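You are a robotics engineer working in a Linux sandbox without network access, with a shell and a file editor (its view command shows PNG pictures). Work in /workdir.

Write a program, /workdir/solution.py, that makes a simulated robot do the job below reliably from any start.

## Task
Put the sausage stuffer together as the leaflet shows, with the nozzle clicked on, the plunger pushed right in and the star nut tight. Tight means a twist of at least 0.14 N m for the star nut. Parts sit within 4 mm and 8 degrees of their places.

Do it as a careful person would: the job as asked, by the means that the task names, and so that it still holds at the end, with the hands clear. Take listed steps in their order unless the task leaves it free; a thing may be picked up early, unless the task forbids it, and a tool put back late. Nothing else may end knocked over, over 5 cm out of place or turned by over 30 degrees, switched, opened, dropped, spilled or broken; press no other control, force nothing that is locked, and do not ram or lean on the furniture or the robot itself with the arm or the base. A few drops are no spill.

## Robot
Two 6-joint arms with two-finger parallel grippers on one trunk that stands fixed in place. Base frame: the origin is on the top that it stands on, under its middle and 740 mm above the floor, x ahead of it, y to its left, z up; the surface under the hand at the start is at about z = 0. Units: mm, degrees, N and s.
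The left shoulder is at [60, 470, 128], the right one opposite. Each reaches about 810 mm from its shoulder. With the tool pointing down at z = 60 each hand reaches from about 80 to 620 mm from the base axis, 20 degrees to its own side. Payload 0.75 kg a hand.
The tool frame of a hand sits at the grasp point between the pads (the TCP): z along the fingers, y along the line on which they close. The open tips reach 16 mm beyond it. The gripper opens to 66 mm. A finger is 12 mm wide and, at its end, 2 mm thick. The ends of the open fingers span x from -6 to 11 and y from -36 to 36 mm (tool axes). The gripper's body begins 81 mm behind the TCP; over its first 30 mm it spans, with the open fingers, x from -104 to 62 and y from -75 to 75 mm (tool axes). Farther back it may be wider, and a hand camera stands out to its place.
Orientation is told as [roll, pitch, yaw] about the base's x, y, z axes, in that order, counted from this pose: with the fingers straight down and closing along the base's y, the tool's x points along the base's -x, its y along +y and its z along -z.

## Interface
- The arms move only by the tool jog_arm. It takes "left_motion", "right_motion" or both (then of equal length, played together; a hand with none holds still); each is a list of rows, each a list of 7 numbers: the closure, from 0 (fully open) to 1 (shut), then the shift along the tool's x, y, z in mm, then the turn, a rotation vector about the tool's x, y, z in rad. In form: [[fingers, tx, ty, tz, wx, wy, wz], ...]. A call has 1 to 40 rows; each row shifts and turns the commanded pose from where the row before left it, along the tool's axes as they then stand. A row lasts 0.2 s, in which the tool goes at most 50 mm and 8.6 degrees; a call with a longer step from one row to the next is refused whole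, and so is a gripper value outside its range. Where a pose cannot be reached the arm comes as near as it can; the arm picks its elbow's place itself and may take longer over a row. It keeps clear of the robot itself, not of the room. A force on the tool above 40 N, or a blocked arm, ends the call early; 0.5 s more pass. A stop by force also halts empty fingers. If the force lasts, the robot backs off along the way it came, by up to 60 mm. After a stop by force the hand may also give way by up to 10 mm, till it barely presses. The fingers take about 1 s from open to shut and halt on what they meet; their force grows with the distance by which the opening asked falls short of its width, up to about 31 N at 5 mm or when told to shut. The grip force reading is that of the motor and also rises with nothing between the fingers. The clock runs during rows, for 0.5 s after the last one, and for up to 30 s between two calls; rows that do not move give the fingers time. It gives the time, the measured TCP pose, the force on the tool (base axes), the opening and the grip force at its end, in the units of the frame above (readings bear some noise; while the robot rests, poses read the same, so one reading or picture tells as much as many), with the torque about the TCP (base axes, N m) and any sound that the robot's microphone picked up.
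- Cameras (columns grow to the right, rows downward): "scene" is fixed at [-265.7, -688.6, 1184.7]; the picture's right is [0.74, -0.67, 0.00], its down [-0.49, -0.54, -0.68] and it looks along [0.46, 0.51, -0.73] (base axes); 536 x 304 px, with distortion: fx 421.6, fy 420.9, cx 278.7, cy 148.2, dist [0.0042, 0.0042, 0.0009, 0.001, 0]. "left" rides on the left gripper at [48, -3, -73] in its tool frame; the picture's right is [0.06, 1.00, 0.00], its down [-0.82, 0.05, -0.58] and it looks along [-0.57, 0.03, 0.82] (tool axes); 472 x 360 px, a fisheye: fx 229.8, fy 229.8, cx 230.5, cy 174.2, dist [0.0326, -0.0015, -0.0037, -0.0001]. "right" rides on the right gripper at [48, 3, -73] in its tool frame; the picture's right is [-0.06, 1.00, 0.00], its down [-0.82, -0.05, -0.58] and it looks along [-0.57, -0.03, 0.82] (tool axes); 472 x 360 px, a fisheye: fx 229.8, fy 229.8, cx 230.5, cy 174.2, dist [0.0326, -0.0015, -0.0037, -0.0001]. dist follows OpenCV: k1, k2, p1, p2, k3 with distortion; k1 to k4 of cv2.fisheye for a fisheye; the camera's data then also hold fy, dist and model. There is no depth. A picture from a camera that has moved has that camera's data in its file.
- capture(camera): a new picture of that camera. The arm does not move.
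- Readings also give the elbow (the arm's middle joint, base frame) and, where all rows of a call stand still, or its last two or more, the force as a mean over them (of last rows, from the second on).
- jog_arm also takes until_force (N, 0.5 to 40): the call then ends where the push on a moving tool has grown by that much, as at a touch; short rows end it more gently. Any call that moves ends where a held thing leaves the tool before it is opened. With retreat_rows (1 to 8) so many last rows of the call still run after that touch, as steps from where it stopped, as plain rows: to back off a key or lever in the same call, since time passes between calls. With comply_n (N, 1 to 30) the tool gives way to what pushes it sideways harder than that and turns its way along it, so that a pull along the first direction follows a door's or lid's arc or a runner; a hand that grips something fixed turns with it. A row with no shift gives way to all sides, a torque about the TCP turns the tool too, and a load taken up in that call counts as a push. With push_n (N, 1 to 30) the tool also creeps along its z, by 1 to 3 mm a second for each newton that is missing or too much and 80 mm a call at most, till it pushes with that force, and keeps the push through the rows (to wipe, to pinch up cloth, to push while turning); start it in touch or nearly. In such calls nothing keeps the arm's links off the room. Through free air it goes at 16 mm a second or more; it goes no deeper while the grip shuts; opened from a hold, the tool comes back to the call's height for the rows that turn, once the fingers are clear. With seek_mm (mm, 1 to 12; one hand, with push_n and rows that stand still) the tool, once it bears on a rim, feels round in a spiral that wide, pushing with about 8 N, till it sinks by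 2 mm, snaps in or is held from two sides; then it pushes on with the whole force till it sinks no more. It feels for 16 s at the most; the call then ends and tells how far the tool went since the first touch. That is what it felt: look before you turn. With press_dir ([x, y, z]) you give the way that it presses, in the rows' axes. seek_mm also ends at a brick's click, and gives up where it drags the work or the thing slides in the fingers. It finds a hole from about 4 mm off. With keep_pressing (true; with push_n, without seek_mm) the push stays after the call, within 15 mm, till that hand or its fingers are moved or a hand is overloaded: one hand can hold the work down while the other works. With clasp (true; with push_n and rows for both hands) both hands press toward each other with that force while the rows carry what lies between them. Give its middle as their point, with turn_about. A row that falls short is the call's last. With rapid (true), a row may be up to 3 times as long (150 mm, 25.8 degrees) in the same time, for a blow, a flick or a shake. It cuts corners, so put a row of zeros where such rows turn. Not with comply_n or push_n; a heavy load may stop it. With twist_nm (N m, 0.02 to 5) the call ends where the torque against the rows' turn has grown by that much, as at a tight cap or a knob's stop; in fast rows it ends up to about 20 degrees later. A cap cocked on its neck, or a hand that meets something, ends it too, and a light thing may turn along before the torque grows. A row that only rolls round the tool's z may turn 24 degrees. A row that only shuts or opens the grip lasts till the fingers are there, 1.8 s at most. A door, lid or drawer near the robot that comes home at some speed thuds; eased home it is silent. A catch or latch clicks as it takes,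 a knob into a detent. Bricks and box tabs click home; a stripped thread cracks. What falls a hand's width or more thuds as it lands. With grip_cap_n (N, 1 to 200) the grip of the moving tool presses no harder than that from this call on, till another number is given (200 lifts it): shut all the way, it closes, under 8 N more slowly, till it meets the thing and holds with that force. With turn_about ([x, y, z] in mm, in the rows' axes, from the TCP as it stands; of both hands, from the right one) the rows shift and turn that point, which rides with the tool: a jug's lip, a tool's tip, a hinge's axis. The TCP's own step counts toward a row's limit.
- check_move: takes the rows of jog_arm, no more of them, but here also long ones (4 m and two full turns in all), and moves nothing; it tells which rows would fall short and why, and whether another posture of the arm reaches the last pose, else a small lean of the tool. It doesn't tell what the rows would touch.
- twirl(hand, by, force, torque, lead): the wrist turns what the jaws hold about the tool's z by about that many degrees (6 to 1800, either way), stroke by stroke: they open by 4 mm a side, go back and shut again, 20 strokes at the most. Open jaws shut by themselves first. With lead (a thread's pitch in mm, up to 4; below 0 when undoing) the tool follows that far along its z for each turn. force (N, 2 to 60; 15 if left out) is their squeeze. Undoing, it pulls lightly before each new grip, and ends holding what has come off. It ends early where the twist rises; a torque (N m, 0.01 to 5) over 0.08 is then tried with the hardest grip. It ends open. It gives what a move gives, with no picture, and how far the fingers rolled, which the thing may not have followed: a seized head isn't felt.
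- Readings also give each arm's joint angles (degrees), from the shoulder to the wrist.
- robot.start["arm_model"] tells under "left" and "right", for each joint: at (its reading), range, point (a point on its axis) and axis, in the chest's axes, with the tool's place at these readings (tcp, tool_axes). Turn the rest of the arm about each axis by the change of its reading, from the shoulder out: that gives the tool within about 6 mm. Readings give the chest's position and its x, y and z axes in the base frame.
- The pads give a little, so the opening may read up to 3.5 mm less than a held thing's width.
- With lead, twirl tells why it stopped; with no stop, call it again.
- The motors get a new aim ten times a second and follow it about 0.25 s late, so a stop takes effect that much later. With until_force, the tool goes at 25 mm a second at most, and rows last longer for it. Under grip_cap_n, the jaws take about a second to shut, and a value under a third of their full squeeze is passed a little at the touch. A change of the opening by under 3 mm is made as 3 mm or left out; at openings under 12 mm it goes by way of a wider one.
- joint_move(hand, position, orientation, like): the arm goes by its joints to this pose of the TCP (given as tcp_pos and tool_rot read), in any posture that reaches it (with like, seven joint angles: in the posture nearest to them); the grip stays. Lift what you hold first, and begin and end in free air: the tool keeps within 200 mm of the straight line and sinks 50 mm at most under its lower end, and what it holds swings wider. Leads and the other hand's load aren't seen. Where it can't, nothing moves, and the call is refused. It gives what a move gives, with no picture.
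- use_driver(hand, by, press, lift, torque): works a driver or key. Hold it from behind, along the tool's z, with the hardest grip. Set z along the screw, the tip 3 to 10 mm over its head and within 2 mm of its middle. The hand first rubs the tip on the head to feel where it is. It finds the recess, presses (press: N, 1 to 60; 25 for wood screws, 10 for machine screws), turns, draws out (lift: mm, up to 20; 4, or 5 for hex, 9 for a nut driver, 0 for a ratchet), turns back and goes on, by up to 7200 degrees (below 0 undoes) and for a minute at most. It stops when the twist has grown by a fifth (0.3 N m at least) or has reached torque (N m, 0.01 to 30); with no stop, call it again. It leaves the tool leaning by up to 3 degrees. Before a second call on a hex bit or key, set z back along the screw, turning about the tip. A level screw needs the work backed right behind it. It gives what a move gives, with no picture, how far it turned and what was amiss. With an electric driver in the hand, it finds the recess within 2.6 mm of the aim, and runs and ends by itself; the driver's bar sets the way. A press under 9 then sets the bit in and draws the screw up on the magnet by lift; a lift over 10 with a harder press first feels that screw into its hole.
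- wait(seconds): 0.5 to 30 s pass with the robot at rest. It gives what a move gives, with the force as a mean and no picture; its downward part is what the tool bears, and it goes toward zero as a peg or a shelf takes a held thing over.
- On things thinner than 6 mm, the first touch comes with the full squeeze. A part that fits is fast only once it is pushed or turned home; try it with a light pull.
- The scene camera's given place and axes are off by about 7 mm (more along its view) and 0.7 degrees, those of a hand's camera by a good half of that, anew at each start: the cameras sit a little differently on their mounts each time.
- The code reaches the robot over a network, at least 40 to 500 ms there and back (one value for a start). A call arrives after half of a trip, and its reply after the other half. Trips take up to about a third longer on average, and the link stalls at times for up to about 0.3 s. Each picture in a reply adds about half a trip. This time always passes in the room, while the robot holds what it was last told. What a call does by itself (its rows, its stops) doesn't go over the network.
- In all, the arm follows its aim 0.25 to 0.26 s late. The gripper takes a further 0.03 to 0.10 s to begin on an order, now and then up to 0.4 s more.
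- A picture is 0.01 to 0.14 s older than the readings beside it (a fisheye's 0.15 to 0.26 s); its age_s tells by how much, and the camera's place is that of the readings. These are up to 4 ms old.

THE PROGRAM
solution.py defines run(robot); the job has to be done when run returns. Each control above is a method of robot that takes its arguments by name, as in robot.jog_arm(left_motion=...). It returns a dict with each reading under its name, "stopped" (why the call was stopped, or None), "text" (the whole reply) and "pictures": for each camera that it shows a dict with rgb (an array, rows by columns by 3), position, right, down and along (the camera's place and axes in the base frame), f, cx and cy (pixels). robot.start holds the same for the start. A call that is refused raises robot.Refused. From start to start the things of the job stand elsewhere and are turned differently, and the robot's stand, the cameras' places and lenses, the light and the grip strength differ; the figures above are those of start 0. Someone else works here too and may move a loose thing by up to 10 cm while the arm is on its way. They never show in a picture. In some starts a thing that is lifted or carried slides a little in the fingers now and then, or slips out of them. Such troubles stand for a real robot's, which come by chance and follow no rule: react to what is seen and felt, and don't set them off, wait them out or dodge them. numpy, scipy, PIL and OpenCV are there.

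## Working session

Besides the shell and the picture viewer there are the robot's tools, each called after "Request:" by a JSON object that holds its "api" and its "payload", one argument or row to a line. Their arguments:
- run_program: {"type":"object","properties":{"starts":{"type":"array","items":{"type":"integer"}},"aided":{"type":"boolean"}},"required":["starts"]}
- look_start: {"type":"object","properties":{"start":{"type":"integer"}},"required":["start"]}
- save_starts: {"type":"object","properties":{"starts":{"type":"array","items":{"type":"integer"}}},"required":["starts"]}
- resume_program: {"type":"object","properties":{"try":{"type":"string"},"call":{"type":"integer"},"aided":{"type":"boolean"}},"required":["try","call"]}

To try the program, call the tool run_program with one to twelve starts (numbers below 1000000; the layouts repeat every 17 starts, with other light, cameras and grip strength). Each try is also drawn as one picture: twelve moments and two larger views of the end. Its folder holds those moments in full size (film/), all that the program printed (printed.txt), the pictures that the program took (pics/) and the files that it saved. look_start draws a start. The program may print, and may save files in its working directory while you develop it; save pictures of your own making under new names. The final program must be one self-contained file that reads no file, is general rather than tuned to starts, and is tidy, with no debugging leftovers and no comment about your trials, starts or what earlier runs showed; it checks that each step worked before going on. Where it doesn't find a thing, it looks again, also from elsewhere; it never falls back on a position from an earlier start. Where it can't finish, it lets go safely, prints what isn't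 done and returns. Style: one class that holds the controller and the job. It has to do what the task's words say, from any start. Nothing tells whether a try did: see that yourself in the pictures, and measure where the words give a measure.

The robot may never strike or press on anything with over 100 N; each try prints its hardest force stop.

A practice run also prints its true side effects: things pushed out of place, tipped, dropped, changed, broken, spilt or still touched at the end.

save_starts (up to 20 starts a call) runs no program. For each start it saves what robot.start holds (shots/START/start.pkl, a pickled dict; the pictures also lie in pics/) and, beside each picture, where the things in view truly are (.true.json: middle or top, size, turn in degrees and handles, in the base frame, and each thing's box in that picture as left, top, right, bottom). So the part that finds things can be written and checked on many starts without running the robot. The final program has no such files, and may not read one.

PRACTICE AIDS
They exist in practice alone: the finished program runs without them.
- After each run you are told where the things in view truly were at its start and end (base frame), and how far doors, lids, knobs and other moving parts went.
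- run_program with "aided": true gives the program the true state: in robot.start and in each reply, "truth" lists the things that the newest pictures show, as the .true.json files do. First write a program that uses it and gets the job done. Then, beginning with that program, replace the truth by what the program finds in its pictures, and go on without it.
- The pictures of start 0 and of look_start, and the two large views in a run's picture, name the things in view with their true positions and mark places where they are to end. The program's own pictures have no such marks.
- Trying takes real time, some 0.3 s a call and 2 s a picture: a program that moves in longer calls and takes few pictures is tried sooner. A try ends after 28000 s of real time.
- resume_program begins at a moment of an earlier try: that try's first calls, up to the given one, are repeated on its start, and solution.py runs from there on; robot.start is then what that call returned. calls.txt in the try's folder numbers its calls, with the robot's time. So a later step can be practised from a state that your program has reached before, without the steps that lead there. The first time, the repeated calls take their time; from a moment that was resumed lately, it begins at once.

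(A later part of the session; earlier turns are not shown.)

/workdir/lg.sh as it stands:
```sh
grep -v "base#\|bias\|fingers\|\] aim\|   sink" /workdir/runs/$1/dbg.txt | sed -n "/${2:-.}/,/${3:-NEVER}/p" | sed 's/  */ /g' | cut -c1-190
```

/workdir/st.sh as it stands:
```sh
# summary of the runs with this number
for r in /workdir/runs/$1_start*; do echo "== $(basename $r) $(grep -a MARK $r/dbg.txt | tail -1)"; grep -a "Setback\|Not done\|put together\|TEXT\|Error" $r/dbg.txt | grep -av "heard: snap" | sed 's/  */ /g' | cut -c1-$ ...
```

Request:
{"api": "run_program", "payload": {
  "starts": [11,12,14,16,17,19],
  "aided": true
}}

```text
start 11: the program ran to its end; ended at 1581 s after 960 calls; force stops 0; side effects: none; picture: runs/031_start11/film.png
truly, at the start (base frame, mm): stuffer barrel middle [257.0, 228.0, 42.0], turned -30.0 degrees; plunger middle [191.0, -33.0, 33.0], turned -88.0 degrees; stuffer lever middle [496.0, -252.0, 9.0], turned 28.0 degrees; sausage nozzle middle [468.0, 366.0, 30.0], turned -85.0 degrees; star nut middle [496.0, 244.0, 11.0], turned -123.0 degrees; barrel rest middle [255.0, 231.0, 15.0], turned -120.0 degrees; plunger rest middle [191.0, -25.0, 14.0], turned -88.0 degrees; nozzle rest middle [470.0, 361.0, 13.0], turned -65.0 degrees; leaflet middle [655.0, 57.0, 133.0], turned -90.0 degrees; lever rest middle [587.0, -239.0, 8.0], turned 147.0 degrees
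truly, at the end (base frame, mm): stuffer barrel middle [419.0, 119.0, 68.0], turned -1.0 degrees; plunger middle [420.0, 58.0, 68.0], turned -90.0 degrees; stuffer lever middle [401.0, -20.0, 78.0], turned 143.0 degrees; sausage nozzle middle [419.0, 225.0, 68.0], turned -13.0 degrees; star nut middle [490.0, -85.0, 93.0], turned -146.0 degrees; nozzle rest middle [470.0, 361.0, 13.0], turned -65.0 degrees; barrel rest middle [255.0, 231.0, 15.0], turned -120.0 degrees; lever rest middle [587.0, -239.0, 8.0], turned 147.0 degrees

start 12: the program ran to its end; ended at 1939 s after 1283 calls; force stops 0; side effects: none; picture: runs/031_start12/film.png
truly, at the start (base frame, mm): stuffer barrel middle [249.0, 262.0, 42.0], turned 19.0 degrees; plunger middle [230.0, 51.0, 33.0], turned -72.0 degrees; stuffer lever middle [469.0, -169.0, 6.0], turned -135.0 degrees; sausage nozzle middle [404.0, 423.0, 30.0], turned -115.0 degrees; star nut middle [472.0, 357.0, 11.0], turned 23.0 degrees; barrel rest middle [245.0, 263.0, 15.0], turned -71.0 degrees; nozzle rest middle [403.0, 418.0, 13.0], turned -95.0 degrees; plunger rest middle [228.0, 58.0, 14.0], turned -72.0 degrees; leaflet middle [644.0, 251.0, 133.0], turned -81.0 degrees
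truly, at the end (base frame, mm): stuffer barrel middle [419.0, 219.0, 68.0], turned -1.0 degrees; plunger middle [420.0, 158.0, 68.0], turned -90.0 degrees; stuffer lever middle [400.0, 80.0, 78.0], turned 145.0 degrees; sausage nozzle middle [419.0, 325.0, 68.0], turned -6.0 degrees; star nut middle [490.0, 15.0, 93.0], turned -35.0 degrees; nozzle rest middle [403.0, 418.0, 13.0], turned -95.0 degrees; barrel rest middle [245.0, 263.0, 15.0], turned -71.0 degrees; leaflet middle [659.0, 257.0, 133.0], turned -79.0 degrees; lever rest middle [426.0, -114.0, 8.0], turned -152.0 degrees

start 14: the program ran to its end; ended at 1314 s after 879 calls; force stops 0; side effects: none; picture: runs/031_start14/film.png
truly, at the start (base frame, mm): stuffer barrel middle [262.0, 217.0, 42.0], turned 8.0 degrees; plunger middle [290.0, -119.0, 33.0], turned -95.0 degrees; stuffer lever middle [554.0, -242.0, 8.0], turned -91.0 degrees; sausage nozzle middle [446.0, 347.0, 30.0], turned -89.0 degrees; star nut middle [552.0, 217.0, 11.0], turned -127.0 degrees; plunger rest middle [291.0, -112.0, 14.0], turned -95.0 degrees; barrel rest middle [259.0, 218.0, 15.0], turned -82.0 degrees; nozzle rest middle [448.0, 342.0, 13.0], turned -69.0 degrees; lever rest middle [506.0, -268.0, 8.0], turned -179.0 degrees; leaflet middle [702.0, 117.0, 133.0], turned -92.0 degrees
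truly, at the end (base frame, mm): stuffer barrel middle [419.0, 119.0, 68.0], turned -1.0 degrees; plunger middle [420.0, 59.0, 68.0], turned -90.0 degrees; stuffer lever middle [400.0, -19.0, 78.0], turned 143.0 degrees; sausage nozzle middle [419.0, 225.0, 68.0], turned -1.0 degrees; star nut middle [490.0, -85.0, 93.0], turned -28.0 degrees; nozzle rest middle [447.0, 342.0, 13.0], turned -69.0 degrees; barrel rest middle [259.0, 218.0, 15.0], turned -82.0 degrees; lever rest middle [506.0, -268.0, 8.0], turned -179.0 degrees; plunger rest middle [289.0, -112.0, 14.0], turned -95.0 degrees

start 16: the program ran to its end; ended at 1246 s after 927 calls; force stops 0; side effects: none; picture: runs/031_start16/film.png
truly, at the start (base frame, mm): stuffer barrel middle [198.0, 202.0, 42.0], turned 23.0 degrees; plunger middle [241.0, -41.0, 33.0], turned -67.0 degrees; stuffer lever middle [462.0, -177.0, 15.0], turned 37.0 degrees; sausage nozzle middle [298.0, 368.0, 30.0], turned -146.0 degrees; star nut middle [445.0, 368.0, 11.0], turned 71.0 degrees; plunger rest middle [238.0, -34.0, 14.0], turned -67.0 degrees; nozzle rest middle [295.0, 363.0, 13.0], turned -126.0 degrees; barrel rest middle [194.0, 203.0, 15.0], turned -67.0 degrees; lever rest middle [472.0, -216.0, 8.0], turned 171.0 degrees
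truly, at the end (base frame, mm): stuffer barrel middle [419.0, 219.0, 68.0], turned -1.0 degrees; plunger middle [420.0, 158.0, 68.0], turned -90.0 degrees; stuffer lever middle [400.0, 79.0, 78.0], turned 144.0 degrees; sausage nozzle middle [419.0, 325.0, 68.0], turned -175.0 degrees; star nut middle [490.0, 15.0, 93.0], turned 144.0 degrees; nozzle rest middle [295.0, 363.0, 13.0], turned -126.0 degrees; barrel rest middle [194.0, 203.0, 15.0], turned -67.0 degrees; lever rest middle [472.0, -216.0, 8.0], turned 171.0 degrees

start 17: the program ran to its end; ended at 1681 s after 1102 calls; force stops 0; side effects: none; picture: runs/031_start17/film.png
truly, at the start (base frame, mm): stuffer barrel middle [273.0, 259.0, 42.0], turned 10.0 degrees; plunger middle [308.0, -132.0, 33.0], turned -83.0 degrees; stuffer lever middle [570.0, -306.0, 8.0], turned -90.0 degrees; sausage nozzle middle [446.0, 379.0, 30.0], turned -141.0 degrees; star nut middle [448.0, 276.0, 11.0], turned 154.0 degrees; plunger rest middle [307.0, -124.0, 14.0], turned -83.0 degrees; barrel rest middle [269.0, 260.0, 15.0], turned -80.0 degrees; nozzle rest middle [444.0, 374.0, 13.0], turned -121.0 degrees; lever rest middle [561.0, -272.0, 8.0], turned 180.0 degrees; leaflet middle [703.0, 117.0, 133.0], turned -89.0 degrees
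truly, at the end (base frame, mm): stuffer barrel middle [419.0, 119.0, 68.0], turned -1.0 degrees; plunger middle [419.0, 58.0, 68.0], turned -90.0 degrees; stuffer lever middle [400.0, -22.0, 78.0], turned 145.0 degrees; sausage nozzle middle [419.0, 225.0, 68.0], turned -12.0 degrees; star nut middle [490.0, -85.0, 93.0], turned -92.0 degrees; nozzle rest middle [444.0, 374.0, 13.0], turned -121.0 degrees; barrel rest middle [270.0, 260.0, 15.0], turned -80.0 degrees; lever rest middle [561.0, -272.0, 8.0], turned 180.0 degrees; plunger rest middle [306.0, -124.0, 14.0], turned -83.0 degrees

start 19: the program ran to its end; ended at 1787 s after 1017 calls; force stops 0; side effects: none; picture: runs/031_start19/film.png
truly, at the start (base frame, mm): stuffer barrel middle [192.0, 253.0, 42.0], turned 30.0 degrees; plunger middle [279.0, -96.0, 33.0], turned -53.0 degrees; stuffer lever middle [455.0, -230.0, 8.0], turned -106.0 degrees; sausage nozzle middle [327.0, 401.0, 30.0], turned -75.0 degrees; star nut middle [550.0, 393.0, 11.0], turned -100.0 degrees; plunger rest middle [274.0, -90.0, 14.0], turned -53.0 degrees; barrel rest middle [188.0, 253.0, 15.0], turned -60.0 degrees; nozzle rest middle [330.0, 397.0, 13.0], turned -55.0 degrees; lever rest middle [496.0, -181.0, 8.0], turned -160.0 degrees; leaflet middle [691.0, 198.0, 133.0], turned -92.0 degrees
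truly, at the end (base frame, mm): stuffer barrel middle [419.0, 219.0, 68.0], turned -1.0 degrees; plunger middle [419.0, 158.0, 68.0], turned -90.0 degrees; stuffer lever middle [401.0, 79.0, 78.0], turned 144.0 degrees; sausage nozzle middle [419.0, 325.0, 68.0], turned -180.0 degrees; star nut middle [490.0, 15.0, 93.0], turned -102.0 degrees; nozzle rest middle [328.0, 395.0, 13.0], turned -57.0 degrees; barrel rest middle [189.0, 253.0, 15.0], turned -59.0 degrees; lever rest middle [495.0, -181.0, 8.0], turned -160.0 degrees; plunger rest middle [274.0, -90.0, 14.0], turned -53.0 degrees
```

```bash
cd /workdir; sh st.sh 031 | uniq -c -f3 | cut -c1-150
```

```text
      1 == 031_start11 MARK tighten_nut call 959 t=1576
      1  [313] TEXT stopped in row 7 (right hand): the held thing left the tool; the commanded pose is now the measured one ['stopped in r
      1 Setback while putting the plunger in: stopped in row 7 (right hand): the held thing left the tool; the commanded pose is now the m
      1 Setback while pushing the plunger right in: the plunger does not sit in its place
      1  [955] TEXT None ["right hand out of reach, approached as far as the arm can: row 1 (row 1: the arm can't take that pose from this
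      1 The stuffer is put together.
      1 == 031_start12 MARK tighten_nut call 1282 t=1933
      1 Setback while starting the nut: the nut does not show in its place
      1 Setback while starting the nut: the nut does not show in the fingers
      1 The stuffer is put together.
      1 == 031_start14 MARK tighten_nut call 878 t=1309
      1 Setback while seating the barrel: the barrel's collar rests on the cradle
      1 The stuffer is put together.
      1 == 031_start16 MARK tighten_nut call 926 t=1240
      1 Setback while putting the lever on: the lever does not go down on the pin
      1 The stuffer is put together.
      1 == 031_start17 MARK tighten_nut call 1101 t=1676
      1 Setback while seating the barrel: the barrel jams in the cradles
      4 Setback while moving the nut aside: the nut does not show in the fingers
      1 Setback while putting the lever on: the lever does not go down on the pin
      1 The stuffer is put together.
      1 == 031_start19 MARK tighten_nut call 1016 t=1781
      1  [145] TEXT stopped in row 7 (left hand): the held thing left the tool; the commanded pose is now the measured one ['stopped in ro
      1 Setback while clicking the nozzle on: stopped in row 7 (left hand): the held thing left the tool; the commanded pose is now the me
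      1 Setback while putting the plunger in: the plunger's head catches on the barrel
      1  [567] TEXT stopped in row 4 (left hand): the held thing left the tool; the commanded pose is now the measured one ['heard: thud',
      1 Setback while putting the lever on: stopped in row 4 (left hand): the held thing left the tool; the commanded pose is now the meas
      1 The stuffer is put together.
```

View /workdir/runs/031_start12/film.png

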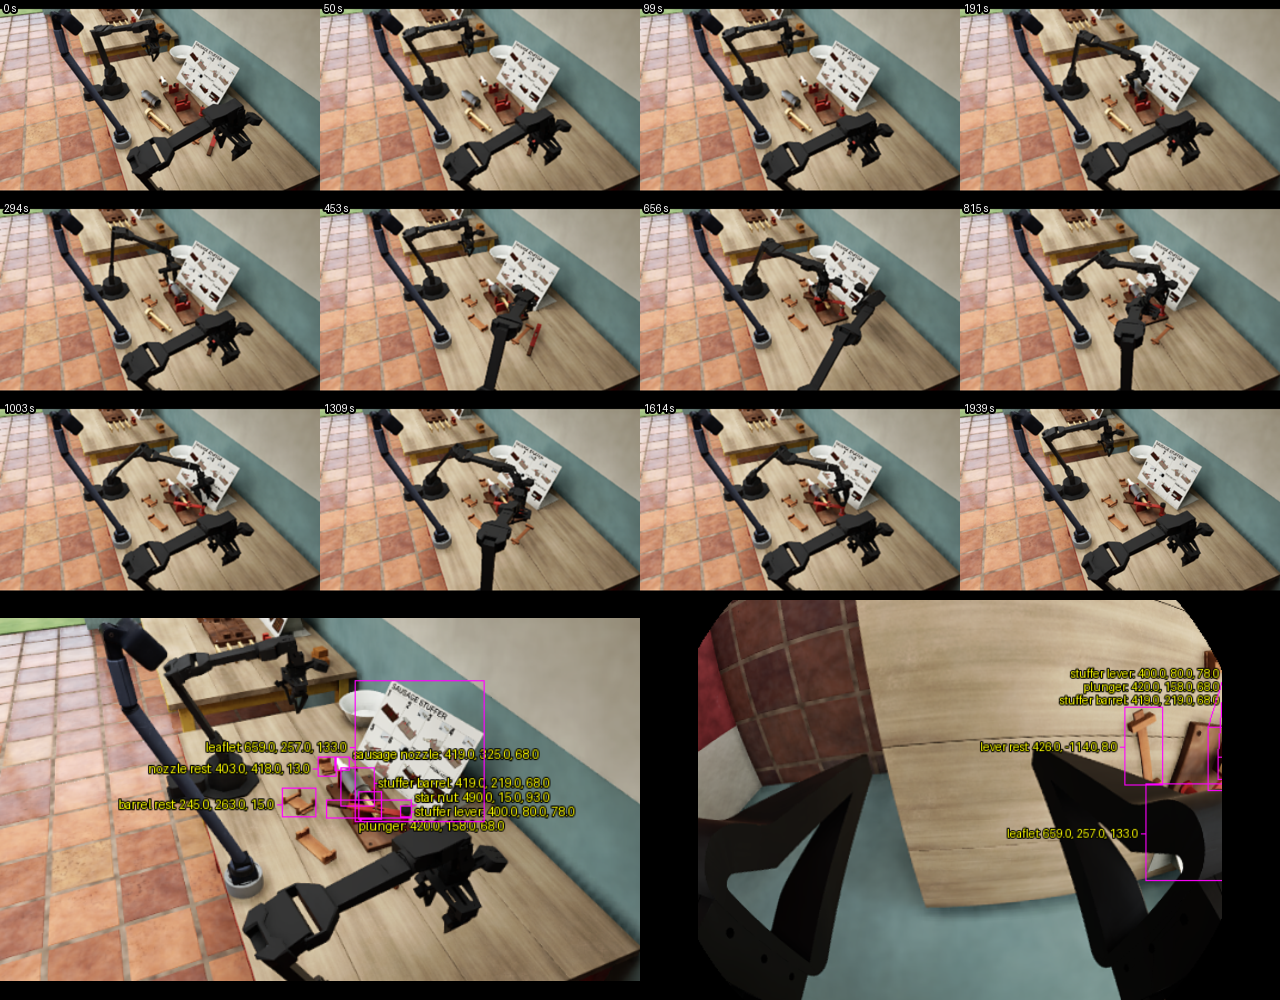

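```bash
cd /workdir; sh lg.sh 031_start17 "MARK fit_barrel" "MARK clear_nut" | head -60; sh lg.sh 030_start4 "MARK fit_barrel" "MARK clear_nut" | head -50
```

```text
MARK fit_barrel call 169 t=246
 located#37 s0.92 w27 l0.97 [447.6 275.8 8.5] ypr 4.0 0.2 -0.8 nut
268s [180] relay 0.57 9 [230. 60. 11. 0. 0. 165.] [ 0.8 0. 12.7 0. 165. 0. ]
268s [180] plan 0.0 [ 0.8 0. 12.7 0. 165. 0. ] [ 0.8 0. 12.7 0. 165. 0. ]
 spot#40 s0.83 w55 l0.96 [447.2 276.9 9.3] ypr 3.7 0.6 -0.3 nut
 spot#41 s0.81 w67 l0.97 [447. 277.1 9.3] ypr 3.6 0.7 -0.1 nut
 spot#42 s0.76 w82 l0.99 [447.4 277.2 9.2] ypr 3.8 1.0 0.0 nut
305s [206] shut 30.8 29.9 [-0.9 0.4 0.1 0.4 -0.7 -0.4]
 gauge#43 s0.84 w58 l0.00 [445.5 278.8 65.3] ypr 4.0 0.8 0.3 nut 30.8 [-0.2 0.6 -0.3 0. 0.1 0.1]
 gauge#44 s0.66 w46 l0.00 [229.1 56.7 78.2] ypr 165.9 0.7 -0.6 nut 30.5 [ 0.2 0.3 -0. -0.7 -0.9 1.2]
326s [216] bring [ 1.1 -0.1 -1.3 -0.1 -0.3 -0.1] [ 1.1 -0.1 -1.3] [0.5, -1.2, 1.9]
328s [217] bring [ 1.3 -1.4 -1.2 -0.2 -0.2 -0. ] [ 1.3 -1.4 -1.2] [0.9, -2.5, 1.1]
330s [220] laid [ 3.2 -2.5 -1.9 -0.8 -0.7 0. ]
 located#45 s0.93 w26 l0.98 [228.1 64.7 8.7] ypr -8.5 1.8 -2.5 nut
359s [234] relay 1.01 9 [ 275. -350. 11. 0. 0. -105.] [ -0.5 0. 12.9 0. 160. 0. ]
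359s [234] plan 0.18 [ -0.5 0. 12.9 0. 160. 0. ] [ 0.2 -0.4 12.9 -145.6 84.1 25.7]
 spot#48 s0.81 w56 l1.00 [228.4 65.3 9.9] ypr -9.8 0.4 0.2 nut
 spot#49 s0.74 w64 l1.00 [228.3 65.6 9.6] ypr -9.6 0.3 0.6 nut
 spot#50 s0.68 w74 l1.00 [228.3 66.1 9.6] ypr -9.0 0.6 1.2 nut
391s [256] shut 30.8 30.0 [-1.3 0.2 0.4 -0. -0.4 -0.2]
 gauge#51 s0.77 w54 l0.00 [228.6 63.9 61.1] ypr 110.5 0.3 -0.1 nut 30.8 [ 0. -0.6 0.2 0.5 -0.2 -0.3]
 gauge#52 s0.53 w37 l0.00 [ 275.1 -349.8 78.6] ypr -107.6 2.8 1.9 nut 30.0 [-0.9 -0.3 -1.1 1.3 -3.3 -2.2]
 gauge#52 s0.55 w38 l0.00 [ 275. -349.4 78.9] ypr -109.3 2.1 0.7 nut 30.0 [-1.4 -0.5 -0.8 0.1 -2.7 -3.9]
428s [275] relay 1.01 9 [ 125. -215. 11. -0. -0. -165.] [ 0.9 0.8 12.8 -0.7 159.8 -0.6]
 gauge#55 s0.52 w36 l0.00 [ 128. -215.1 74. ] ypr -167.9 2.9 0.6 nut 30.0 [ 0.3 -1.1 -0.9 0. -3.5 -2.7]
 gauge#55 s0.55 w38 l0.00 [ 128.2 -214.8 74.2] ypr -170.3 2.5 -0.5 nut 30.0 [ 0.1 -1.3 -0.7 -1.1 -3. -5.1]
460s [288] relay 0.59 9 [ 125. -215. 11. -0. -0. -165.] [ 0.9 0.8 12.8 -0.7 159.8 -0.6]
 gauge#58 s0.54 w37 l0.00 [ 128.4 -214.8 73.2] ypr -168.3 2.6 1.3 nut 30.0 [ 0.2 -1. -1.3 0.7 -3.3 -3. ]
 gauge#58 s0.55 w38 l0.00 [ 128.6 -214.7 73.3] ypr -169.2 2.3 0.7 nut 30.0 [ 0. -1. -1.2 0.1 -3. -3.9]
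492s [301] relay 1.0 9 [ 125. -245. 11. -0. -0. -150.] [ 0.9 0.8 12.8 -0.7 159.8 -0.6]
 gauge#61 s0.50 w36 l0.00 [ 127.7 -244. 74.6] ypr -152.4 5.7 2.7 nut 30.0 [-0.3 -0.8 -1.5 1.8 -6.2 -2.3]
 gauge#61 s0.53 w38 l0.00 [ 127.8 -243.8 74.8] ypr -154.3 5.5 0.9 nut 30.0 [-0.5 -0.9 -1.3 -0.1 -6. -4.2]
527s [316] relay 0.61 9 [ 125. -215. 11. -0. -0. -165.] [ 0.9 0.8 12.8 -0.7 159.8 -0.6]
 gauge#64 s0.48 w33 l0.00 [ 129.4 -215.2 73.3] ypr -168.8 7.9 2.1 nut 30.0 [-0.2 -0.8 -1.4 1.3 -8.6 -3.3]
 gauge#64 s0.67 w49 l0.00 [ 130.1 -214.7 73.9] ypr -173.9 6.4 3.1 nut 30.0 [-1. -1.1 -0.9 2.1 -7.3 -8.3]
543s [320] bring [-0.3 -1.5 0.9 -0.2 0. -0. ] [-0.3 -1.5 0.9] [1.9, 4.5, -0.9]
545s [321] bring [-0.6 0. -1.4 0.2 0.1 0. ] [-0.6 0. -1.4] [0.6, 0.6, 2.9]
548s [325] laid [ 1.4 1.7 -1.5 1.2 -0.9 0.2]
 located#65 s0.89 w27 l0.99 [ 126.6 -216.9 8.1] ypr 10.9 -1.1 1.9 nut
MARK clear_nut call 332 t=563
MARK fit_barrel call 124 t=242
 located#30 s0.90 w27 l0.97 [375.5 303. 11.2] ypr -9.6 1.0 -0.9 nut
266s [134] relay 1.1 9 [ 170. 30. 11. 0. -0. -150.] [ 1.9 0. 12.2 0. 170. 0. ]
266s [134] plan 0.11 [ 1.9 0. 12.2 0. 170. 0. ] [ 1.9 0. 12.2 0. 170. 0. ]
 spot#33 s0.85 w53 l0.97 [376.3 303.3 8.9] ypr -10.9 0.9 -0.3 nut
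 spot#34 s0.83 w67 l0.97 [376.5 303.2 8.8] ypr -11.1 1.0 -0.2 nut
 spot#35 s0.78 w83 l0.98 [376.5 303.1 8.8] ypr -11.3 0.9 -0.2 nut
299s [149] shut 30.7 33.1 [-0.5 0.2 -0.3 0.2 -0.5 -0. ]
 gauge#36 s0.82 w54 l0.00 [376.6 304.3 66.1] ypr -11.5 0.6 0.1 nut 30.7 [ 0.2 0.2 0.3 0. 0.2 -0.1]
 gauge#37 s0.76 w51 l0.00 [168. 27.6 76.3] ypr -146.5 -0.1 0.5 nut 30.7 [ 0.3 0.8 -1.1 0.1 -0.5 4.2]
321s [160] bring [-1.6 0.6 -0.4 -0.5 0.4 -0.1] [-1.6 0.6 -0.4] [-0.9, 5.8, -0.9]
323s [161] bring [ 1. 1.8 0.5 -0.3 0.4 0.1] [1. 1.8 0.5] [0.7, -1.7, 2.1]
327s [165] laid [ 2. 0.1 -2.2 -1. 0.2 0.2]
 located#38 s0.74 w25 l0.99 [169. 27.5 5.5] ypr 36.0 1.4 -0.7 nut
356s [179] relay 1.17 9 [ 215. -275. 11. 0. 0. 180.] [ -0.5 0. 12.9 0. 160. 0. ]
356s [179] plan 0.32 [ -0.5 0. 12.9 0. 160. 0. ] [ 0.2 -0.4 12.9 -145.6 84.1 25.7]
 spot#41 s0.77 w55 l1.00 [169.6 30.8 8.5] ypr 34.0 -1.4 0.4 nut
 spot#42 s0.71 w61 l1.00 [169.6 31. 8.8] ypr 33.8 -1.2 0.7 nut
 spot#43 s0.65 w71 l0.95 [169.6 30.8 8.8] ypr 34.0 -0.7 0.6 nut
394s [199] shut 30.7 32.8 [-0.9 -0.1 0.8 -0.1 0.1 -0.2]
 gauge#44 s0.51 w35 l0.00 [169. 30.7 63.4] ypr 151.0 0.2 2.2 nut 30.0 [ 0.1 -1.4 0.6 1. 1. -3.5]
 gauge#44 s0.54 w36 l0.00 [169.3 30.4 63.7] ypr 150.5 -0.1 1.7 nut 30.0 [-0.3 -1.3 0.9 0.5 1.3 -4. ]
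418s [212] relay 2.11 9 [ 155. -260. 11. 0. 0. -165.] [ 0.7 0. 12.5 -0.3 160.1 0.1]
 gauge#47 s0.49 w33 l0.00 [ 157. -259. 74.8] ypr -167.6 -0.5 -0.1 nut 30.0 [ 0.3 -2.2 -0.5 -0.7 0.3 -2.8]
 gauge#47 s0.54 w38 l0.00 [ 157.8 -258.7 75.4] ypr -170.4 -1.0 1.6 nut 30.0 [-0.6 -2.3 0.1 1.2 0.7 -5.6]
452s [225] relay 1.98 9 [ 170. -260. 11. 0. 0. -165.] [ 0.7 0. 12.5 -0.3 160.1 0.1]
 gauge#50 s0.45 w32 l0.00 [ 173.7 -258.3 77.6] ypr -165.4 -1.9 0.0 nut 30.0 [-1.4 -1.1 0.3 -0.2 1.6 0. ]
 gauge#50 s0.51 w37 l0.00 [ 172.9 -257. 77.3] ypr -170.6 -0.9 -0.1 nut 30.0 [-0.9 -2.6 0. -0.3 0.7 -5.1]
485s [238] relay 1.98 9 [ 170. -260. 11. 0. 0. -165.] [ 0.7 0. 12.5 -0.3 160.1 0.1]
 gauge#53 s0.43 w29 l0.00 [ 170.5 -257.9 74.8] ypr -166.3 7.8 1.8 nut 30.0 [ 2.2 -2.4 -2.4 1.4 -8.2 -0.8]
 gauge#53 s0.62 w43 l0.00 [ 172.2 -257.2 76. ] ypr -174.2 6.0 3.1 nut 30.0 [ 0.4 -2.6 -1.2 2.4 -6.6 -8.6]
500s [242] bring [-1.1 -0.6 1.2 -0.3 0. 0.2] [-1.1 -0.6 1.2] [2.1, 2.1, 0.3]
503s [243] bring [ 0.5 -0.6 -1.3 0.2 0.1 0.1] [ 0.5 -0.6 -1.3] [1.2, 1.3, 1.9]
506s [246] laid [ 2.6 1. -1.8 1.2 -1.1 0.1]
 located#54 s0.90 w26 l0.97 [ 168.8 -261.6 11.3] ypr 8.8 0.1 0.1 nut
MARK clear_nut call 253 t=523
```

```bash
cd /workdir; cat src/c_things.py src/c_vision.py src/c_find.py
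```

```text
# ---------------------------------------------------------------- the things
# The base's x runs along the barrel toward the lever's post. Each long part has its x the same way
# as it lies on the base, but the lever, whose x runs from its hole to its handle.

ALONG_X = turn(Y, 90)
BASE_HEIGHT = 2.5    # of the board's lower edge over the table
BOARD_TOP, POST_TOP = 17.2, 72.4
BORE_Y, BORE_Z = -16.85, 65.2
STUD = np.array([128.0, 53.1, 91.7])    # its tip
PIN = np.array([92.6, 0.0, 0.0])    # on the plunger
HOLE = np.array([-110.5, 0.0, -3.0])    # in the lever, at its lower face
HUB = np.array([0.0, 0.0, -11.0])    # the nut's lower end
TIGHT, FIRM = 0.14, 0.3    # N m: the least twist for the nut, and the one aimed at


def cradle(xs, ys, slot, floor, top, bevel):
    """A plate that stands on the board, with a slot about the barrel's axis."""
    ears = [block([(x, y, z) for x in xs for y, z in ((end, floor), (end, top), (BORE_Y + side * slot, floor),
                                                      (BORE_Y + side * slot, top - bevel), (BORE_Y + side * (slot + bevel), top))])
            for side, end in zip((-1, 1), ys)]
    return joined(box(xs, ys, (BOARD_TOP, floor)), *ears, fused=True)


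def finger(side):
    """A finger's hull in tool axes when the grip is shut."""
    corners = [(-1.3, 0, 16), (9.1, 0, 16), (-1.3, 1.5, 16), (9.1, 1.5, 16), (-6.5, 0, 0), (12, 0, 0),
               (-25, 7, -53), (19.5, 5.8, -38), (17, 21.7, -25), (27, 6.6, -56), (27, 28, -56), (-25, 24, -56),
               (-25, 8, -81), (-25, 30, -81), (27, 8, -81), (27, 30, -81)]
    return block(np.array(corners) * (1, side, 1))


def fingertips(width):
    """The ends of both fingers, as they show in the hand's own camera."""
    corners = [(x, y, 16) for x in (-1.3, 9.1) for y in (0, 0.2)]
    corners += [(-14.8, 3.4, -25), (-14.8, 8.4, -25), (16.3, 4.6, -25), (16.3, 21.7, -25)]
    tips = joined(*[block((corners + Y * width / 2) * (1, side, 1)) for side in (1, -1)])
    tips.edges = tips.edges[tips.edges[:, 0, 2] > -23]
    return tips


FINGERS = {side: finger(side) for side in (1, -1)}
GRIPPER_BODY = box((-40, 62), (-75, 75), (-200, -81))
WRIST = joined(box((-104, 62), (-75, 75), (-111, -81)), box((-50, 50), (-50, 50), (-230, -111)), box((35, 62), (-17, 17), (-81, -60)))
TRUNK = lathe((0, 0), (0, 48), (70, 48), (70, 25), (500, 25), (500, 0))
SLOT = [(x, side * y, 0) for side in (1, -1) for x, y in ((-48.1, 4.9), (-17.2, 4.9), (-14.2, 1.8))[::side]]
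SHAPES = {
    "base": joined(
        box((-161, 161), (-81.5, 81.4), (0, BOARD_TOP)),
        cradle((-135.75, -128.05), (-50.7, 17), 12.7, 53.5, 85.4, 3.9),
        cradle((-18.8, -11), (-60.65, 26.95), 28.8, 37.2, 77, 3.8),
        cradle((43.2, 55), (-78.8, 11), 8.9, 56.1, POST_TOP, 2.9),
        moved(lathe((BOARD_TOP, 0), (BOARD_TOP, 17.3), (22.7, 17.3), (22.7, 11.7), (POST_TOP, 11.7), (POST_TOP, 3.7),
                    (STUD[2] - 0.5, 3.7), (STUD[2] - 0.5, 0)), shift(*STUD[:2]))),
    "leaflet": block([(x, y, z) for x in (-215, 215) for y, z in ((0, 0), (40, 0), (165, 268), (193, 250))]),
    "barrel": moved(joined(
        lathe((-78, 0), (-78, 10), (-76.3, 11.65), (-63.5, 11.65), (-63.5, 15), (-61.3, 15), (-61.3, 12), (-51.4, 12), (-51.4, 25.9),
              (-49.4, 27.9), (47.3, 27.9), (50.2, 33), (53.4, 33), (53.4, 27.9), (78, 27.9), (78, 0)),
        rim(circle(8.8, 20) - 78 * Z, -Z), rim(circle(25, 60) + 78 * Z, Z)), ALONG_X),
    "nozzle": moved(lathe((-42.5, 0), (-42.5, 7.9), (-1.8, 9.4), (18.3, 16.95), (42.5, 16.95), (42.5, 0)), ALONG_X),
    "plunger": joined(
        moved(lathe((-108, 0), (-108, 19.4), (-104.3, 23.5), (-82, 23.5), (-82, 0)), ALONG_X),
        box((-82, 108), (-7.75, 7.75), (-7.5, 7.5)),
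        moved(lathe((7.5, 3.85), (22.6, 3.85), (25.8, 2), (25.8, 0)), shift(*PIN))),
    "lever": joined(
        block([(x, side * y, z) for x, y in ((-124.5, 8.2), (-120.7, 12), (60, 12)) for side in (1, -1) for z in (-3, 3)]),
        box((60, 124.4), (-10.9, 10.9), (-5, 4.1)),
        *[rim(np.array(points) + side * 3 * Z, side * Z) for side in (1, -1) for points in (circle(4.7, 12) + HOLE * X, SLOT)]),
    "nut": joined(
        block([apply(turn(Z, 60 * k + side * 3.2), (17.05, 0, z)) for k in range(6) for side in (1, -1) for z in (-2.2, 10.1)]),
        lathe((HUB[2], 0), (HUB[2], 8.5), (-2.2, 8.5))),
}
# For each part: the heights at which it is looked for (lying on the table, on its rest), its width in
# the grip, how far the fingers open for it, where along it and facing which way it is taken, how far
# the fingertips reach below its middle, the lean that suits the hand, and its symmetry.
PARTS = {
    "barrel": Record(heights=(30, 41), width=55, gape=66, spots=(0,), facing=0, depth=10, lean=10, round=True, sides=1),
    "nozzle": Record(heights=(16, 30), width=33, gape=56, spots=(23,), facing=0, depth=7, lean=20, round=True, sides=1),
    "plunger": Record(heights=(18, 30), width=15, gape=40, spots=(15, 0, 28), facing=180, depth=11, lean=20, round=False, sides=1),
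    "lever": Record(heights=(6, 18), width=23, gape=40, spots=(5, 15, -5, 25, -15, 35, -25), facing=180, depth=4.3, lean=5,
                    round=False, sides=1),
    "nut": Record(heights=(11,), width=31, gape=50, spots=(0,), facing=0, depth=5, lean=15, round=False, sides=6),
}
REST_HEIGHT = 32.0    # the parts' rests have no model; none is higher than this


def lever_seat(pin):
    """Where the lever lies on the base when the plunger's pin stands at this point."""
    return shift(*STUD[:2], POST_TOP) @ turn(Z, heading(pin - STUD)) @ shift(*-HOLE)


SEATS = {"barrel": shift(-75.9, BORE_Y, BORE_Z), "nozzle": shift(-180.5, BORE_Y, BORE_Z), "plunger": shift(-16, BORE_Y, BORE_Z - 0.7),
         "nut": shift(*STUD[:2], POST_TOP + 6) @ shift(*-HUB)}
SEATS["lever"] = lever_seat(apply(SEATS["plunger"], PIN))


# ---------------------------------------------------------------- pictures

CHANNEL_WEIGHTS = np.float32([1, 2, 2])    # of brightness, redness and blueness


def project(view, points):
    """The pixels of points given in the camera's axes."""
    k = view.lens["dist"]
    radius = np.hypot(points[..., 0], points[..., 1]) + 1e-9
    off_axis = np.arctan2(radius, points[..., 2])
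    square = np.minimum(off_axis, 1.45) ** 2
    scale = off_axis * (1 + square * (k[0] + square * (k[1] + square * (k[2] + square * k[3])))) / radius
    return points[..., :2] * scale[..., None] * (view.lens["f"], view.lens["fy"]) + (view.lens["cx"], view.lens["cy"])


def sample(image, pixels, outside=0):
    """Reads an image between its pixels; `pixels` is an array of rows by columns by 2."""
    return cv2.remap(image, pixels.astype(np.float32), None, cv2.INTER_LINEAR, borderValue=(outside,) * 4)


def make_view(picture):
    """A picture with its camera's pose as read. Tones are told by ratios (`colour`), edges by `light`."""
    rgb = cv2.GaussianBlur(picture["rgb"].astype(np.float32), (0, 0), 0.7) + 12
    colour, light = (np.dstack([image.mean(2), image[..., 0] - image[..., 1], image[..., 2] - image[..., 1]])
                     for image in (np.log(rgb), rgb ** 1.5))
    axes = Rotation.from_matrix(np.array([picture["right"], picture["down"], picture["along"]]).T).as_matrix()
    blocked = np.ones(colour.shape[:2], np.uint8)
    blocked[3:-3, 3:-3] = 0
    return Record(lens=picture, colour=colour, light=light * CHANNEL_WEIGHTS, blocked=blocked,
                  read=frame(axes, picture["position"]), edge_maps=None, tones=None)


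def block_out(view, body, pose, pixels):
    """Marks where a shape covers the picture, with a border of so many pixels."""
    cover, into = np.zeros_like(view.blocked), inv(view.pose) @ pose
    for corners in body.corners:
        facets = apply(into, corners[ConvexHull(corners).simplices])
        shares = np.linspace(0, 1, 8, endpoint=False)[:, None]
        borders = facets[:, :, None] + shares * (np.roll(facets, -1, 1) - facets)[:, :, None]
        for border in borders.reshape(len(facets), -1, 3):
            if border[:, 2].max() > 0:
                border[:, 2] = np.maximum(border[:, 2], 0)
                cv2.fillPoly(cover, [np.round(project(view, border)).astype(np.int32)], 1)
    view.blocked |= cv2.dilate(cover, cv2.getStructuringElement(cv2.MORPH_ELLIPSE, (2 * pixels + 1,) * 2))


def seen_edges(view, body, pose, hiders):
    """The edge samples that the view should show: points, pixels, normals and weights."""
    into = inv(view.pose) @ pose
    eye = inv(into)[:3, 3]
    points, tangents = outline(body, eye)
    pixels = project(view, apply(into, points))
    keep = sample(view.blocked, pixels[None], 1)[0] == 0
    keep[keep] = ~hidden(body, eye, points[keep], -0.35)
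    for other, place in hiders:
        relative = inv(place) @ pose
        keep[keep] = ~hidden(other, apply(relative, eye), apply(relative, points[keep]), 0.7)
    points, pixels = points[keep], pixels[keep]
    along = (project(view, apply(into, points + 0.1 * tangents[keep])) - pixels) * 10 * SAMPLE_STEP
    return Record(points=points, pixels=pixels, normals=unit(along[:, ::-1] * (1, -1)), into=into,
                  weights=np.minimum(np.linalg.norm(along, axis=1) / 4, 1.5))


def strength(step):
    """How surely a step of this contrast is an edge, from 0 to 1."""
    return step ** 2 / (step ** 2 + 0.1 ** 2)


def nearest_edges(view, seen, reach):
    """For each expected edge sample, how many pixels to its side the picture has an edge, and how surely."""
    offsets = np.arange(-int(2.5 * reach) - 2, int(2.5 * reach) + 2.1, 0.5)
    lines = seen.pixels[:, None] + offsets[:, None] * seen.normals[:, None]
    aside = seen.normals[:, None, ::-1] * (1, -1)
    profiles = sum(sample(view.light, lines + k * aside) for k in (-1, 0, 1))
    steps = np.linalg.norm(profiles[:, 4:] - profiles[:, :-4], axis=2)
    before, middle, after = steps[:, :-2], steps[:, 1:-1], steps[:, 2:]
    peaks = (middle >= before) & (middle > after) & (sample(view.blocked, lines, 1)[:, 3:-3] == 0)
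    places = offsets[3:-3] + 0.25 * np.clip((before - after) / np.minimum(before + after - 2 * middle, -1e-6), -1, 1)
    scores = peaks * strength(1.3 * middle / (profiles[:, 5:-1, 0] + profiles[:, 1:-5, 0] + 1)) * np.exp(-0.5 * (places / reach) ** 2)
    best = np.arange(len(scores)), scores.argmax(1)
    return places[best], scores[best] * seen.weights


def edge_terms(view, body, pose, hiders, reach):
    """Matches a shape's edges to the picture, looking about `reach` pixels to their sides.

    Gives the normal equations for a twist of the pose, the weight of the edges that were found and
    that of all edges in view.
    """
    seen = seen_edges(view, body, pose, hiders)
    if len(seen.points) < 8:
        return np.zeros((6, 6)), np.zeros(6), 0.0, 0.0
    places, weights = nearest_edges(view, seen, reach)
    slopes = np.stack([((project(view, apply(seen.into, seen.points + 0.05 * axis)) - seen.pixels) * seen.normals).sum(1) / 0.05
                       for axis in (X, Y, Z)], axis=1)
    slopes = np.c_[slopes, np.cross(seen.points, slopes)]
    weighted = slopes.T * weights / (1.5 * reach) ** 2
    return weighted @ slopes, weighted @ places, weights.sum(), seen.weights.sum()


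def fit(body, pose, views, hiders, prior, reaches=(4, 3, 2, 1.5, 1, 1, 1)):
    """Fits a shape's pose to its edges in the views, each of whose cameras may be off by its slack.

    `prior` is the covariance of the given pose in its own axes. The result has the pose, the share
    of the edges that were found (`support`), their `weight` and the pose's `information`.
    """
    start, own = pose, np.zeros((len(views), 6))
    for reach in reaches:
        information, pull, terms, found, total = np.zeros((6, 6)), np.zeros(6), [], 0.0, 1e-9
        for view, offset in zip(views, own):
            matrix, vector, weight, size = edge_terms(view, body, pose @ twist(offset), hiders, reach)
            carry = adjoint(inv(pose) @ view.pose)
            slack = carry @ view.slack @ carry.T
            give = np.linalg.inv(np.eye(6) + matrix @ slack)
            terms.append((slack, give @ matrix, give @ (vector + matrix @ offset)))
            information, pull, found, total = information + terms[-1][1], pull + terms[-1][2], found + weight, total + size
        stiffness = np.linalg.inv(prior)
        step = np.linalg.solve(information + stiffness, pull - stiffness @ untwist(inv(start) @ pose))
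        pose = pose @ twist(step)
        own = [slack @ (vector - matrix @ step) for slack, matrix, vector in terms]
    return Record(pose=pose, support=found / total, weight=found, information=(information + information.T) / 2)


def edge_maps(view):
    """For eight directions, how much of an edge runs across that direction near each pixel."""
    if view.edge_maps is None:
        right, down = (cv2.Sobel(view.colour * CHANNEL_WEIGHTS, -1, *order) / 4 for order in ((1, 0), (0, 1)))
        maps = np.array([strength(np.linalg.norm(right * np.cos(a) + down * np.sin(a), axis=2)) for a in np.arange(8) * np.pi / 8])
        maps = np.array([cv2.GaussianBlur(m, (0, 0), 1.2) for m in maps - 0.7 * np.roll(maps, 4, axis=0)])
        view.edge_maps = np.where(view.blocked, 0.15, maps)
    return view.edge_maps


def best_match(body, pose, views, hiders, doubt):
    """Of many poses scattered about the given one, with the covariance `doubt`, the one that matches best."""
    chance = np.random.default_rng(0)
    for scale in (1.2, 0.4):
        steps = np.r_[np.zeros((1, 6)), chance.multivariate_normal(np.zeros(6), doubt * scale ** 2, 1500, check_valid="ignore")]
        trials = np.tile(np.eye(4), (len(steps), 1, 1))
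        trials[:, :3, :3], trials[:, :3, 3] = Rotation.from_rotvec(steps[:, 3:]).as_matrix(), steps[:, :3]
        trials, scores = pose @ trials, np.zeros(len(steps))
        for view in views:
            seen, maps = seen_edges(view, body, pose, hiders), edge_maps(view)
            pick = slice(None, None, len(seen.points) // 250 + 1)
            into = inv(view.pose) @ trials
            pixels = project(view, seen.points[pick] @ into[:, :3, :3].transpose(0, 2, 1) + into[:, None, :3, 3])
            pixels = np.clip(np.round(pixels).astype(int), 0, np.array(maps.shape[:0:-1]) - 1)
            bins = np.round(np.arctan2(*seen.normals[pick].T[::-1]) * 8 / np.pi).astype(int) % 8
            scores += maps[bins, pixels[..., 1], pixels[..., 0]] @ seen.weights[pick] * pick.step
        pose = trials[np.argmax(scores)]
    return pose


def match(body, pose, views, hiders, doubt):
    """Finds a shape near a pose that is known only roughly."""
    fits = [fit(body, best_match(body, pose, views, hiders, doubt), views, hiders, doubt),
            fit(body, pose, views, hiders, doubt, (9, 7, 5, 4, 3, 2, 1.5, 1, 1, 1))]
    return max(fits, key=lambda result: result.weight * result.support)


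# ---------------------------------------------------------------- searching the table

CELL = 3.0
TABLE = np.stack(np.meshgrid(np.arange(30, 721, CELL), np.arange(-600, 661, CELL)), axis=-1)

# For each thing, slices of its shape: the tone, the slice's height in the shape, and how much the
# same tone just outside the slice speaks against it.
LOOKS = {
    "base": (("board", 15, 1.0), ("red", 45, 0.0)),
    "leaflet": (("white", 3, 1.0), ("white", 60, 0.0)),
    "barrel": (("steel", 0, 1.0),),
    "nozzle": (("white", 0, 1.0),),
    "plunger": (("cream", 0, 1.0),),
    "lever": (("red", 0, 1.0), ("board", 3.5, 0.5)),
    "nut": (("black", 4, 1.5),),
}
# How far off a pose found by tones alone may be.
ROUGH = {
    "base": spread((6, 6, 12), (3, 3, 2)),
    "leaflet": spread((10, 5, 2), (1, 1, 2)),
    "barrel": spread((16, 5, 5), (0.1, 1.5, 4)),
    "nozzle": spread(5, (0.1, 3, 4)),
    "plunger": spread((16, 4, 5), (3, 2, 3)),
    "lever": spread((20, 4, 5), (8, 2, 3)),
    "nut": spread(4, (1, 1, 20)),
}


def ramp(values, low, high):
    return np.clip((values - low) / (high - low), 0, 1)


def tones(view):
    """How well each pixel suits each material, judged against the bare table around it."""
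    if view.tones is None:
        colour = view.colour
        bare = (abs(colour[..., 1:] - (0.14, -0.22)) < 0.11).all(2) & (view.blocked == 0) & (colour[..., 0] > 4.2)
        usual = np.median(colour[bare], axis=0) if bare.sum() > 500 else np.float32([4.95, 0.14, -0.22])
        bare = (bare & (abs(colour - usual) < (0.4, 0.07, 0.07)).all(2)).astype(np.float32)[..., None]
        sums = cv2.GaussianBlur(np.dstack([bare * (colour - usual), bare]), (0, 0), 22)
        light, red, blue = (colour - usual - sums[..., :3] / (sums[..., 3:] + 0.03)).transpose(2, 0, 1)
        view.tones = {
            "red": ramp(red + blue, 0.35, 0.6),
            "board": ramp(red + 0.3 * blue, 0.08, 0.18) * ramp(-light, 0.1, 0.3),
            "white": ramp(light, 0.05, 0.25) * ramp(blue - red, 0.1, 0.22),
            "steel": ramp(blue - red - 0.3 * np.minimum(light, 0), 0.04, 0.14) * ramp(light, -2.2, -1.5) * ramp(-light, -0.4, -0.2),
            "cream": ramp(light - 1.5 * blue - red, 0.08, 0.25) * ramp(-red, -0.09, -0.04) * ramp(-blue, -0.12, -0.06),
            "black": ramp(-light, 0.7, 1.1) * ramp(-red, -0.3, -0.15),
            "wood": ramp(red + 0.3 * blue, 0.12, 0.2) * ramp(-red - blue, -0.45, -0.3),
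            "table": ramp(-abs(red), -0.14, -0.08) * ramp(-abs(blue), -0.14, -0.08) * ramp(light, -0.7, -0.45),
        }
    return view.tones


def top_view(views, tone, height, hiders):
    """A tone as it lies in a level plane over the table; near views count the most."""
    points, total, weights = np.dstack([TABLE, np.full(TABLE.shape[:2], height)]), 0.0, 0.0
    for view in views:
        local = apply(inv(view.pose), points)
        pixels = project(view, local)
        weight = (sample(view.blocked, pixels, 1) == 0) * (300 / np.maximum(np.linalg.norm(local, axis=2), 250)) ** 4
        for body, pose in hiders:
            eye, corners = apply(inv(pose), view.pose[:3, 3]), np.concatenate(body.corners)
            behind = weight > 0.01
            behind[behind] = hidden(box(*zip(corners.min(0), corners.max(0))), eye, apply(inv(pose), points[behind]), 4.0)
            weight[behind] *= ~hidden(body, eye, apply(inv(pose), points[behind]), 4.0)
        total, weights = total + weight * sample(tones(view)[tone].astype(np.float32), pixels), weights + weight
    return np.float32(total / (weights + 0.05))


def section(name, level):
    """A level slice of a thing on a square grid: the grid's points and their distances from the thing."""
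    size = int(np.linalg.norm(np.concatenate(SHAPES[name].corners)[:, :2], axis=1).max() / CELL) + 6
    steps = np.arange(-size, size + 1) * CELL
    points = np.stack(np.meshgrid(steps, steps, level), axis=-1)[:, :, 0]
    return points, gap(SHAPES[name], points.reshape(-1, 3)).reshape(points.shape[:2])


def candidates(views, name, height, hiders, count):
    """The likeliest level poses of a thing at this height, by its tones."""
    yaws = np.array({"nut": (0, 30), "leaflet": range(-108, -71, 3)}.get(name, range(0, 360, 6)))
    scores = 0.0
    for tone, level, against in LOOKS[name]:
        distance, plan = section(name, level)[1], top_view(views, tone, height + level, hiders)
        inside, halo = distance < -0.5, (distance > 5) & (distance < 14) & (cv2.dilate(np.uint8(distance < 0), np.ones((11, 11))) > 0)
        kernel, middle = np.float32(inside / inside.sum() - against * halo / halo.sum()), (len(distance) // 2,) * 2
        scores = scores + np.array([cv2.filter2D(plan, -1, cv2.warpAffine(kernel, cv2.getRotationMatrix2D(middle, -yaw, 1), kernel.shape),
                                                 borderType=cv2.BORDER_CONSTANT) for yaw in yaws.tolist()]) / len(LOOKS[name])
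    found = []
    while len(found) < count and scores.max() > 0.25:
        k, row, column = np.unravel_index(scores.argmax(), scores.shape)
        found.append(shift(*TABLE[row, column], height) @ turn(Z, yaws[k]))
        scores[abs((yaws - yaws[k] + 180) % 360 - 180) < 60, max(row - 12, 0):row + 13, max(column - 12, 0):column + 13] = 0
    return found


def recognise(name, pose, view, hiders, doubt):
    """Matches a thing to one view, whose pose is taken as right; `merit` is zero unless it is there."""
    view = Record(**{**vars(view), "slack": np.zeros((6, 6)), "edge_maps": edge_maps(view), "tones": tones(view)})
    if len(seen_edges(view, SHAPES[name], pose, hiders).points) < 10:
        return Record(pose=pose, merit=0.0, support=0.0, weight=0.0, likeness=0.0)
    found, shares = match(SHAPES[name], pose, [view], hiders, doubt), []
    for tone, level, _ in LOOKS[name]:
        points, distance = section(name, level)
        pixels = project(view, apply(inv(view.pose) @ found.pose, points[distance < -0.5]))[None]
        free = sample(view.blocked, pixels, 1) == 0
        shares += [sample(view.tones[tone].astype(np.float32), pixels)[free].mean()] if free.sum() > 5 else []
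    found.likeness = np.mean(shares) if shares else 0.0
    found.merit = found.weight * found.support * found.likeness * (found.support > 0.5 and found.likeness > 0.3 and found.weight > 12)
    return found


def search(name, heights, views, hiders):
    """The pose in which the views show a thing best, or None."""
    fits = []
    for height in heights:
        for pose in candidates(views, name, height, hiders, 4):
            view = max(views, key=lambda view: seen_edges(view, SHAPES[name], pose, hiders).weights.sum())
            fits.append(recognise(name, pose, view, hiders, ROUGH[name]))
    return max((found for found in fits if found.merit), key=lambda found: found.merit, default=None)


def plan_at(plan, points):
    """Reads a top view at these points of the table."""
    return sample(plan, (np.atleast_2d(points)[None, :, :2] - TABLE[0, 0]) / CELL)[0]
```

```bash
cd /workdir; cat tmp/sv.py | head -40; python3 tmp/sv.py -c 3 -s 3 -w 160,110,310,250 031_start17 50 51 52 52r 55 64r
```

```text
# usage: sv.py run idx... ; draws logged views with their fits
exec(open('/workdir/tmp/dev.py').read())
a=sys.argv[1:]; s=2; cols=3; half=None
while a[0][0]=='-':
    if a[0]=='-s': s=int(a[1])
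    if a[0]=='-c': cols=int(a[1])
    if a[0]=='-w': half=[int(x) for x in a[1].split(',')]
    a=a[2:]
ims=[]
for x in a:
    if 'start' in x: d=pickle.load(open(f'/workdir/runs/{x}/log.pkl','rb')); continue
    raw=x.endswith('r'); v=d['views'][int(x.rstrip('r'))]
    im=draw(v,[] if raw else [(SHAPES[n],v.pose@T) for n,T in dict(getattr(v,'fits',[])).items()],s,mask=not raw)
    if half: im=np.ascontiguousarray(im[half[1]*s:half[3]*s,half[0]*s:half[2]*s])
    cv2.putText(im,x,(5,18),0,.6,(0,255,255),2); ims.append(im)
mont(ims,'/workdir/tmp/a.png',min(cols,len(ims)))
```

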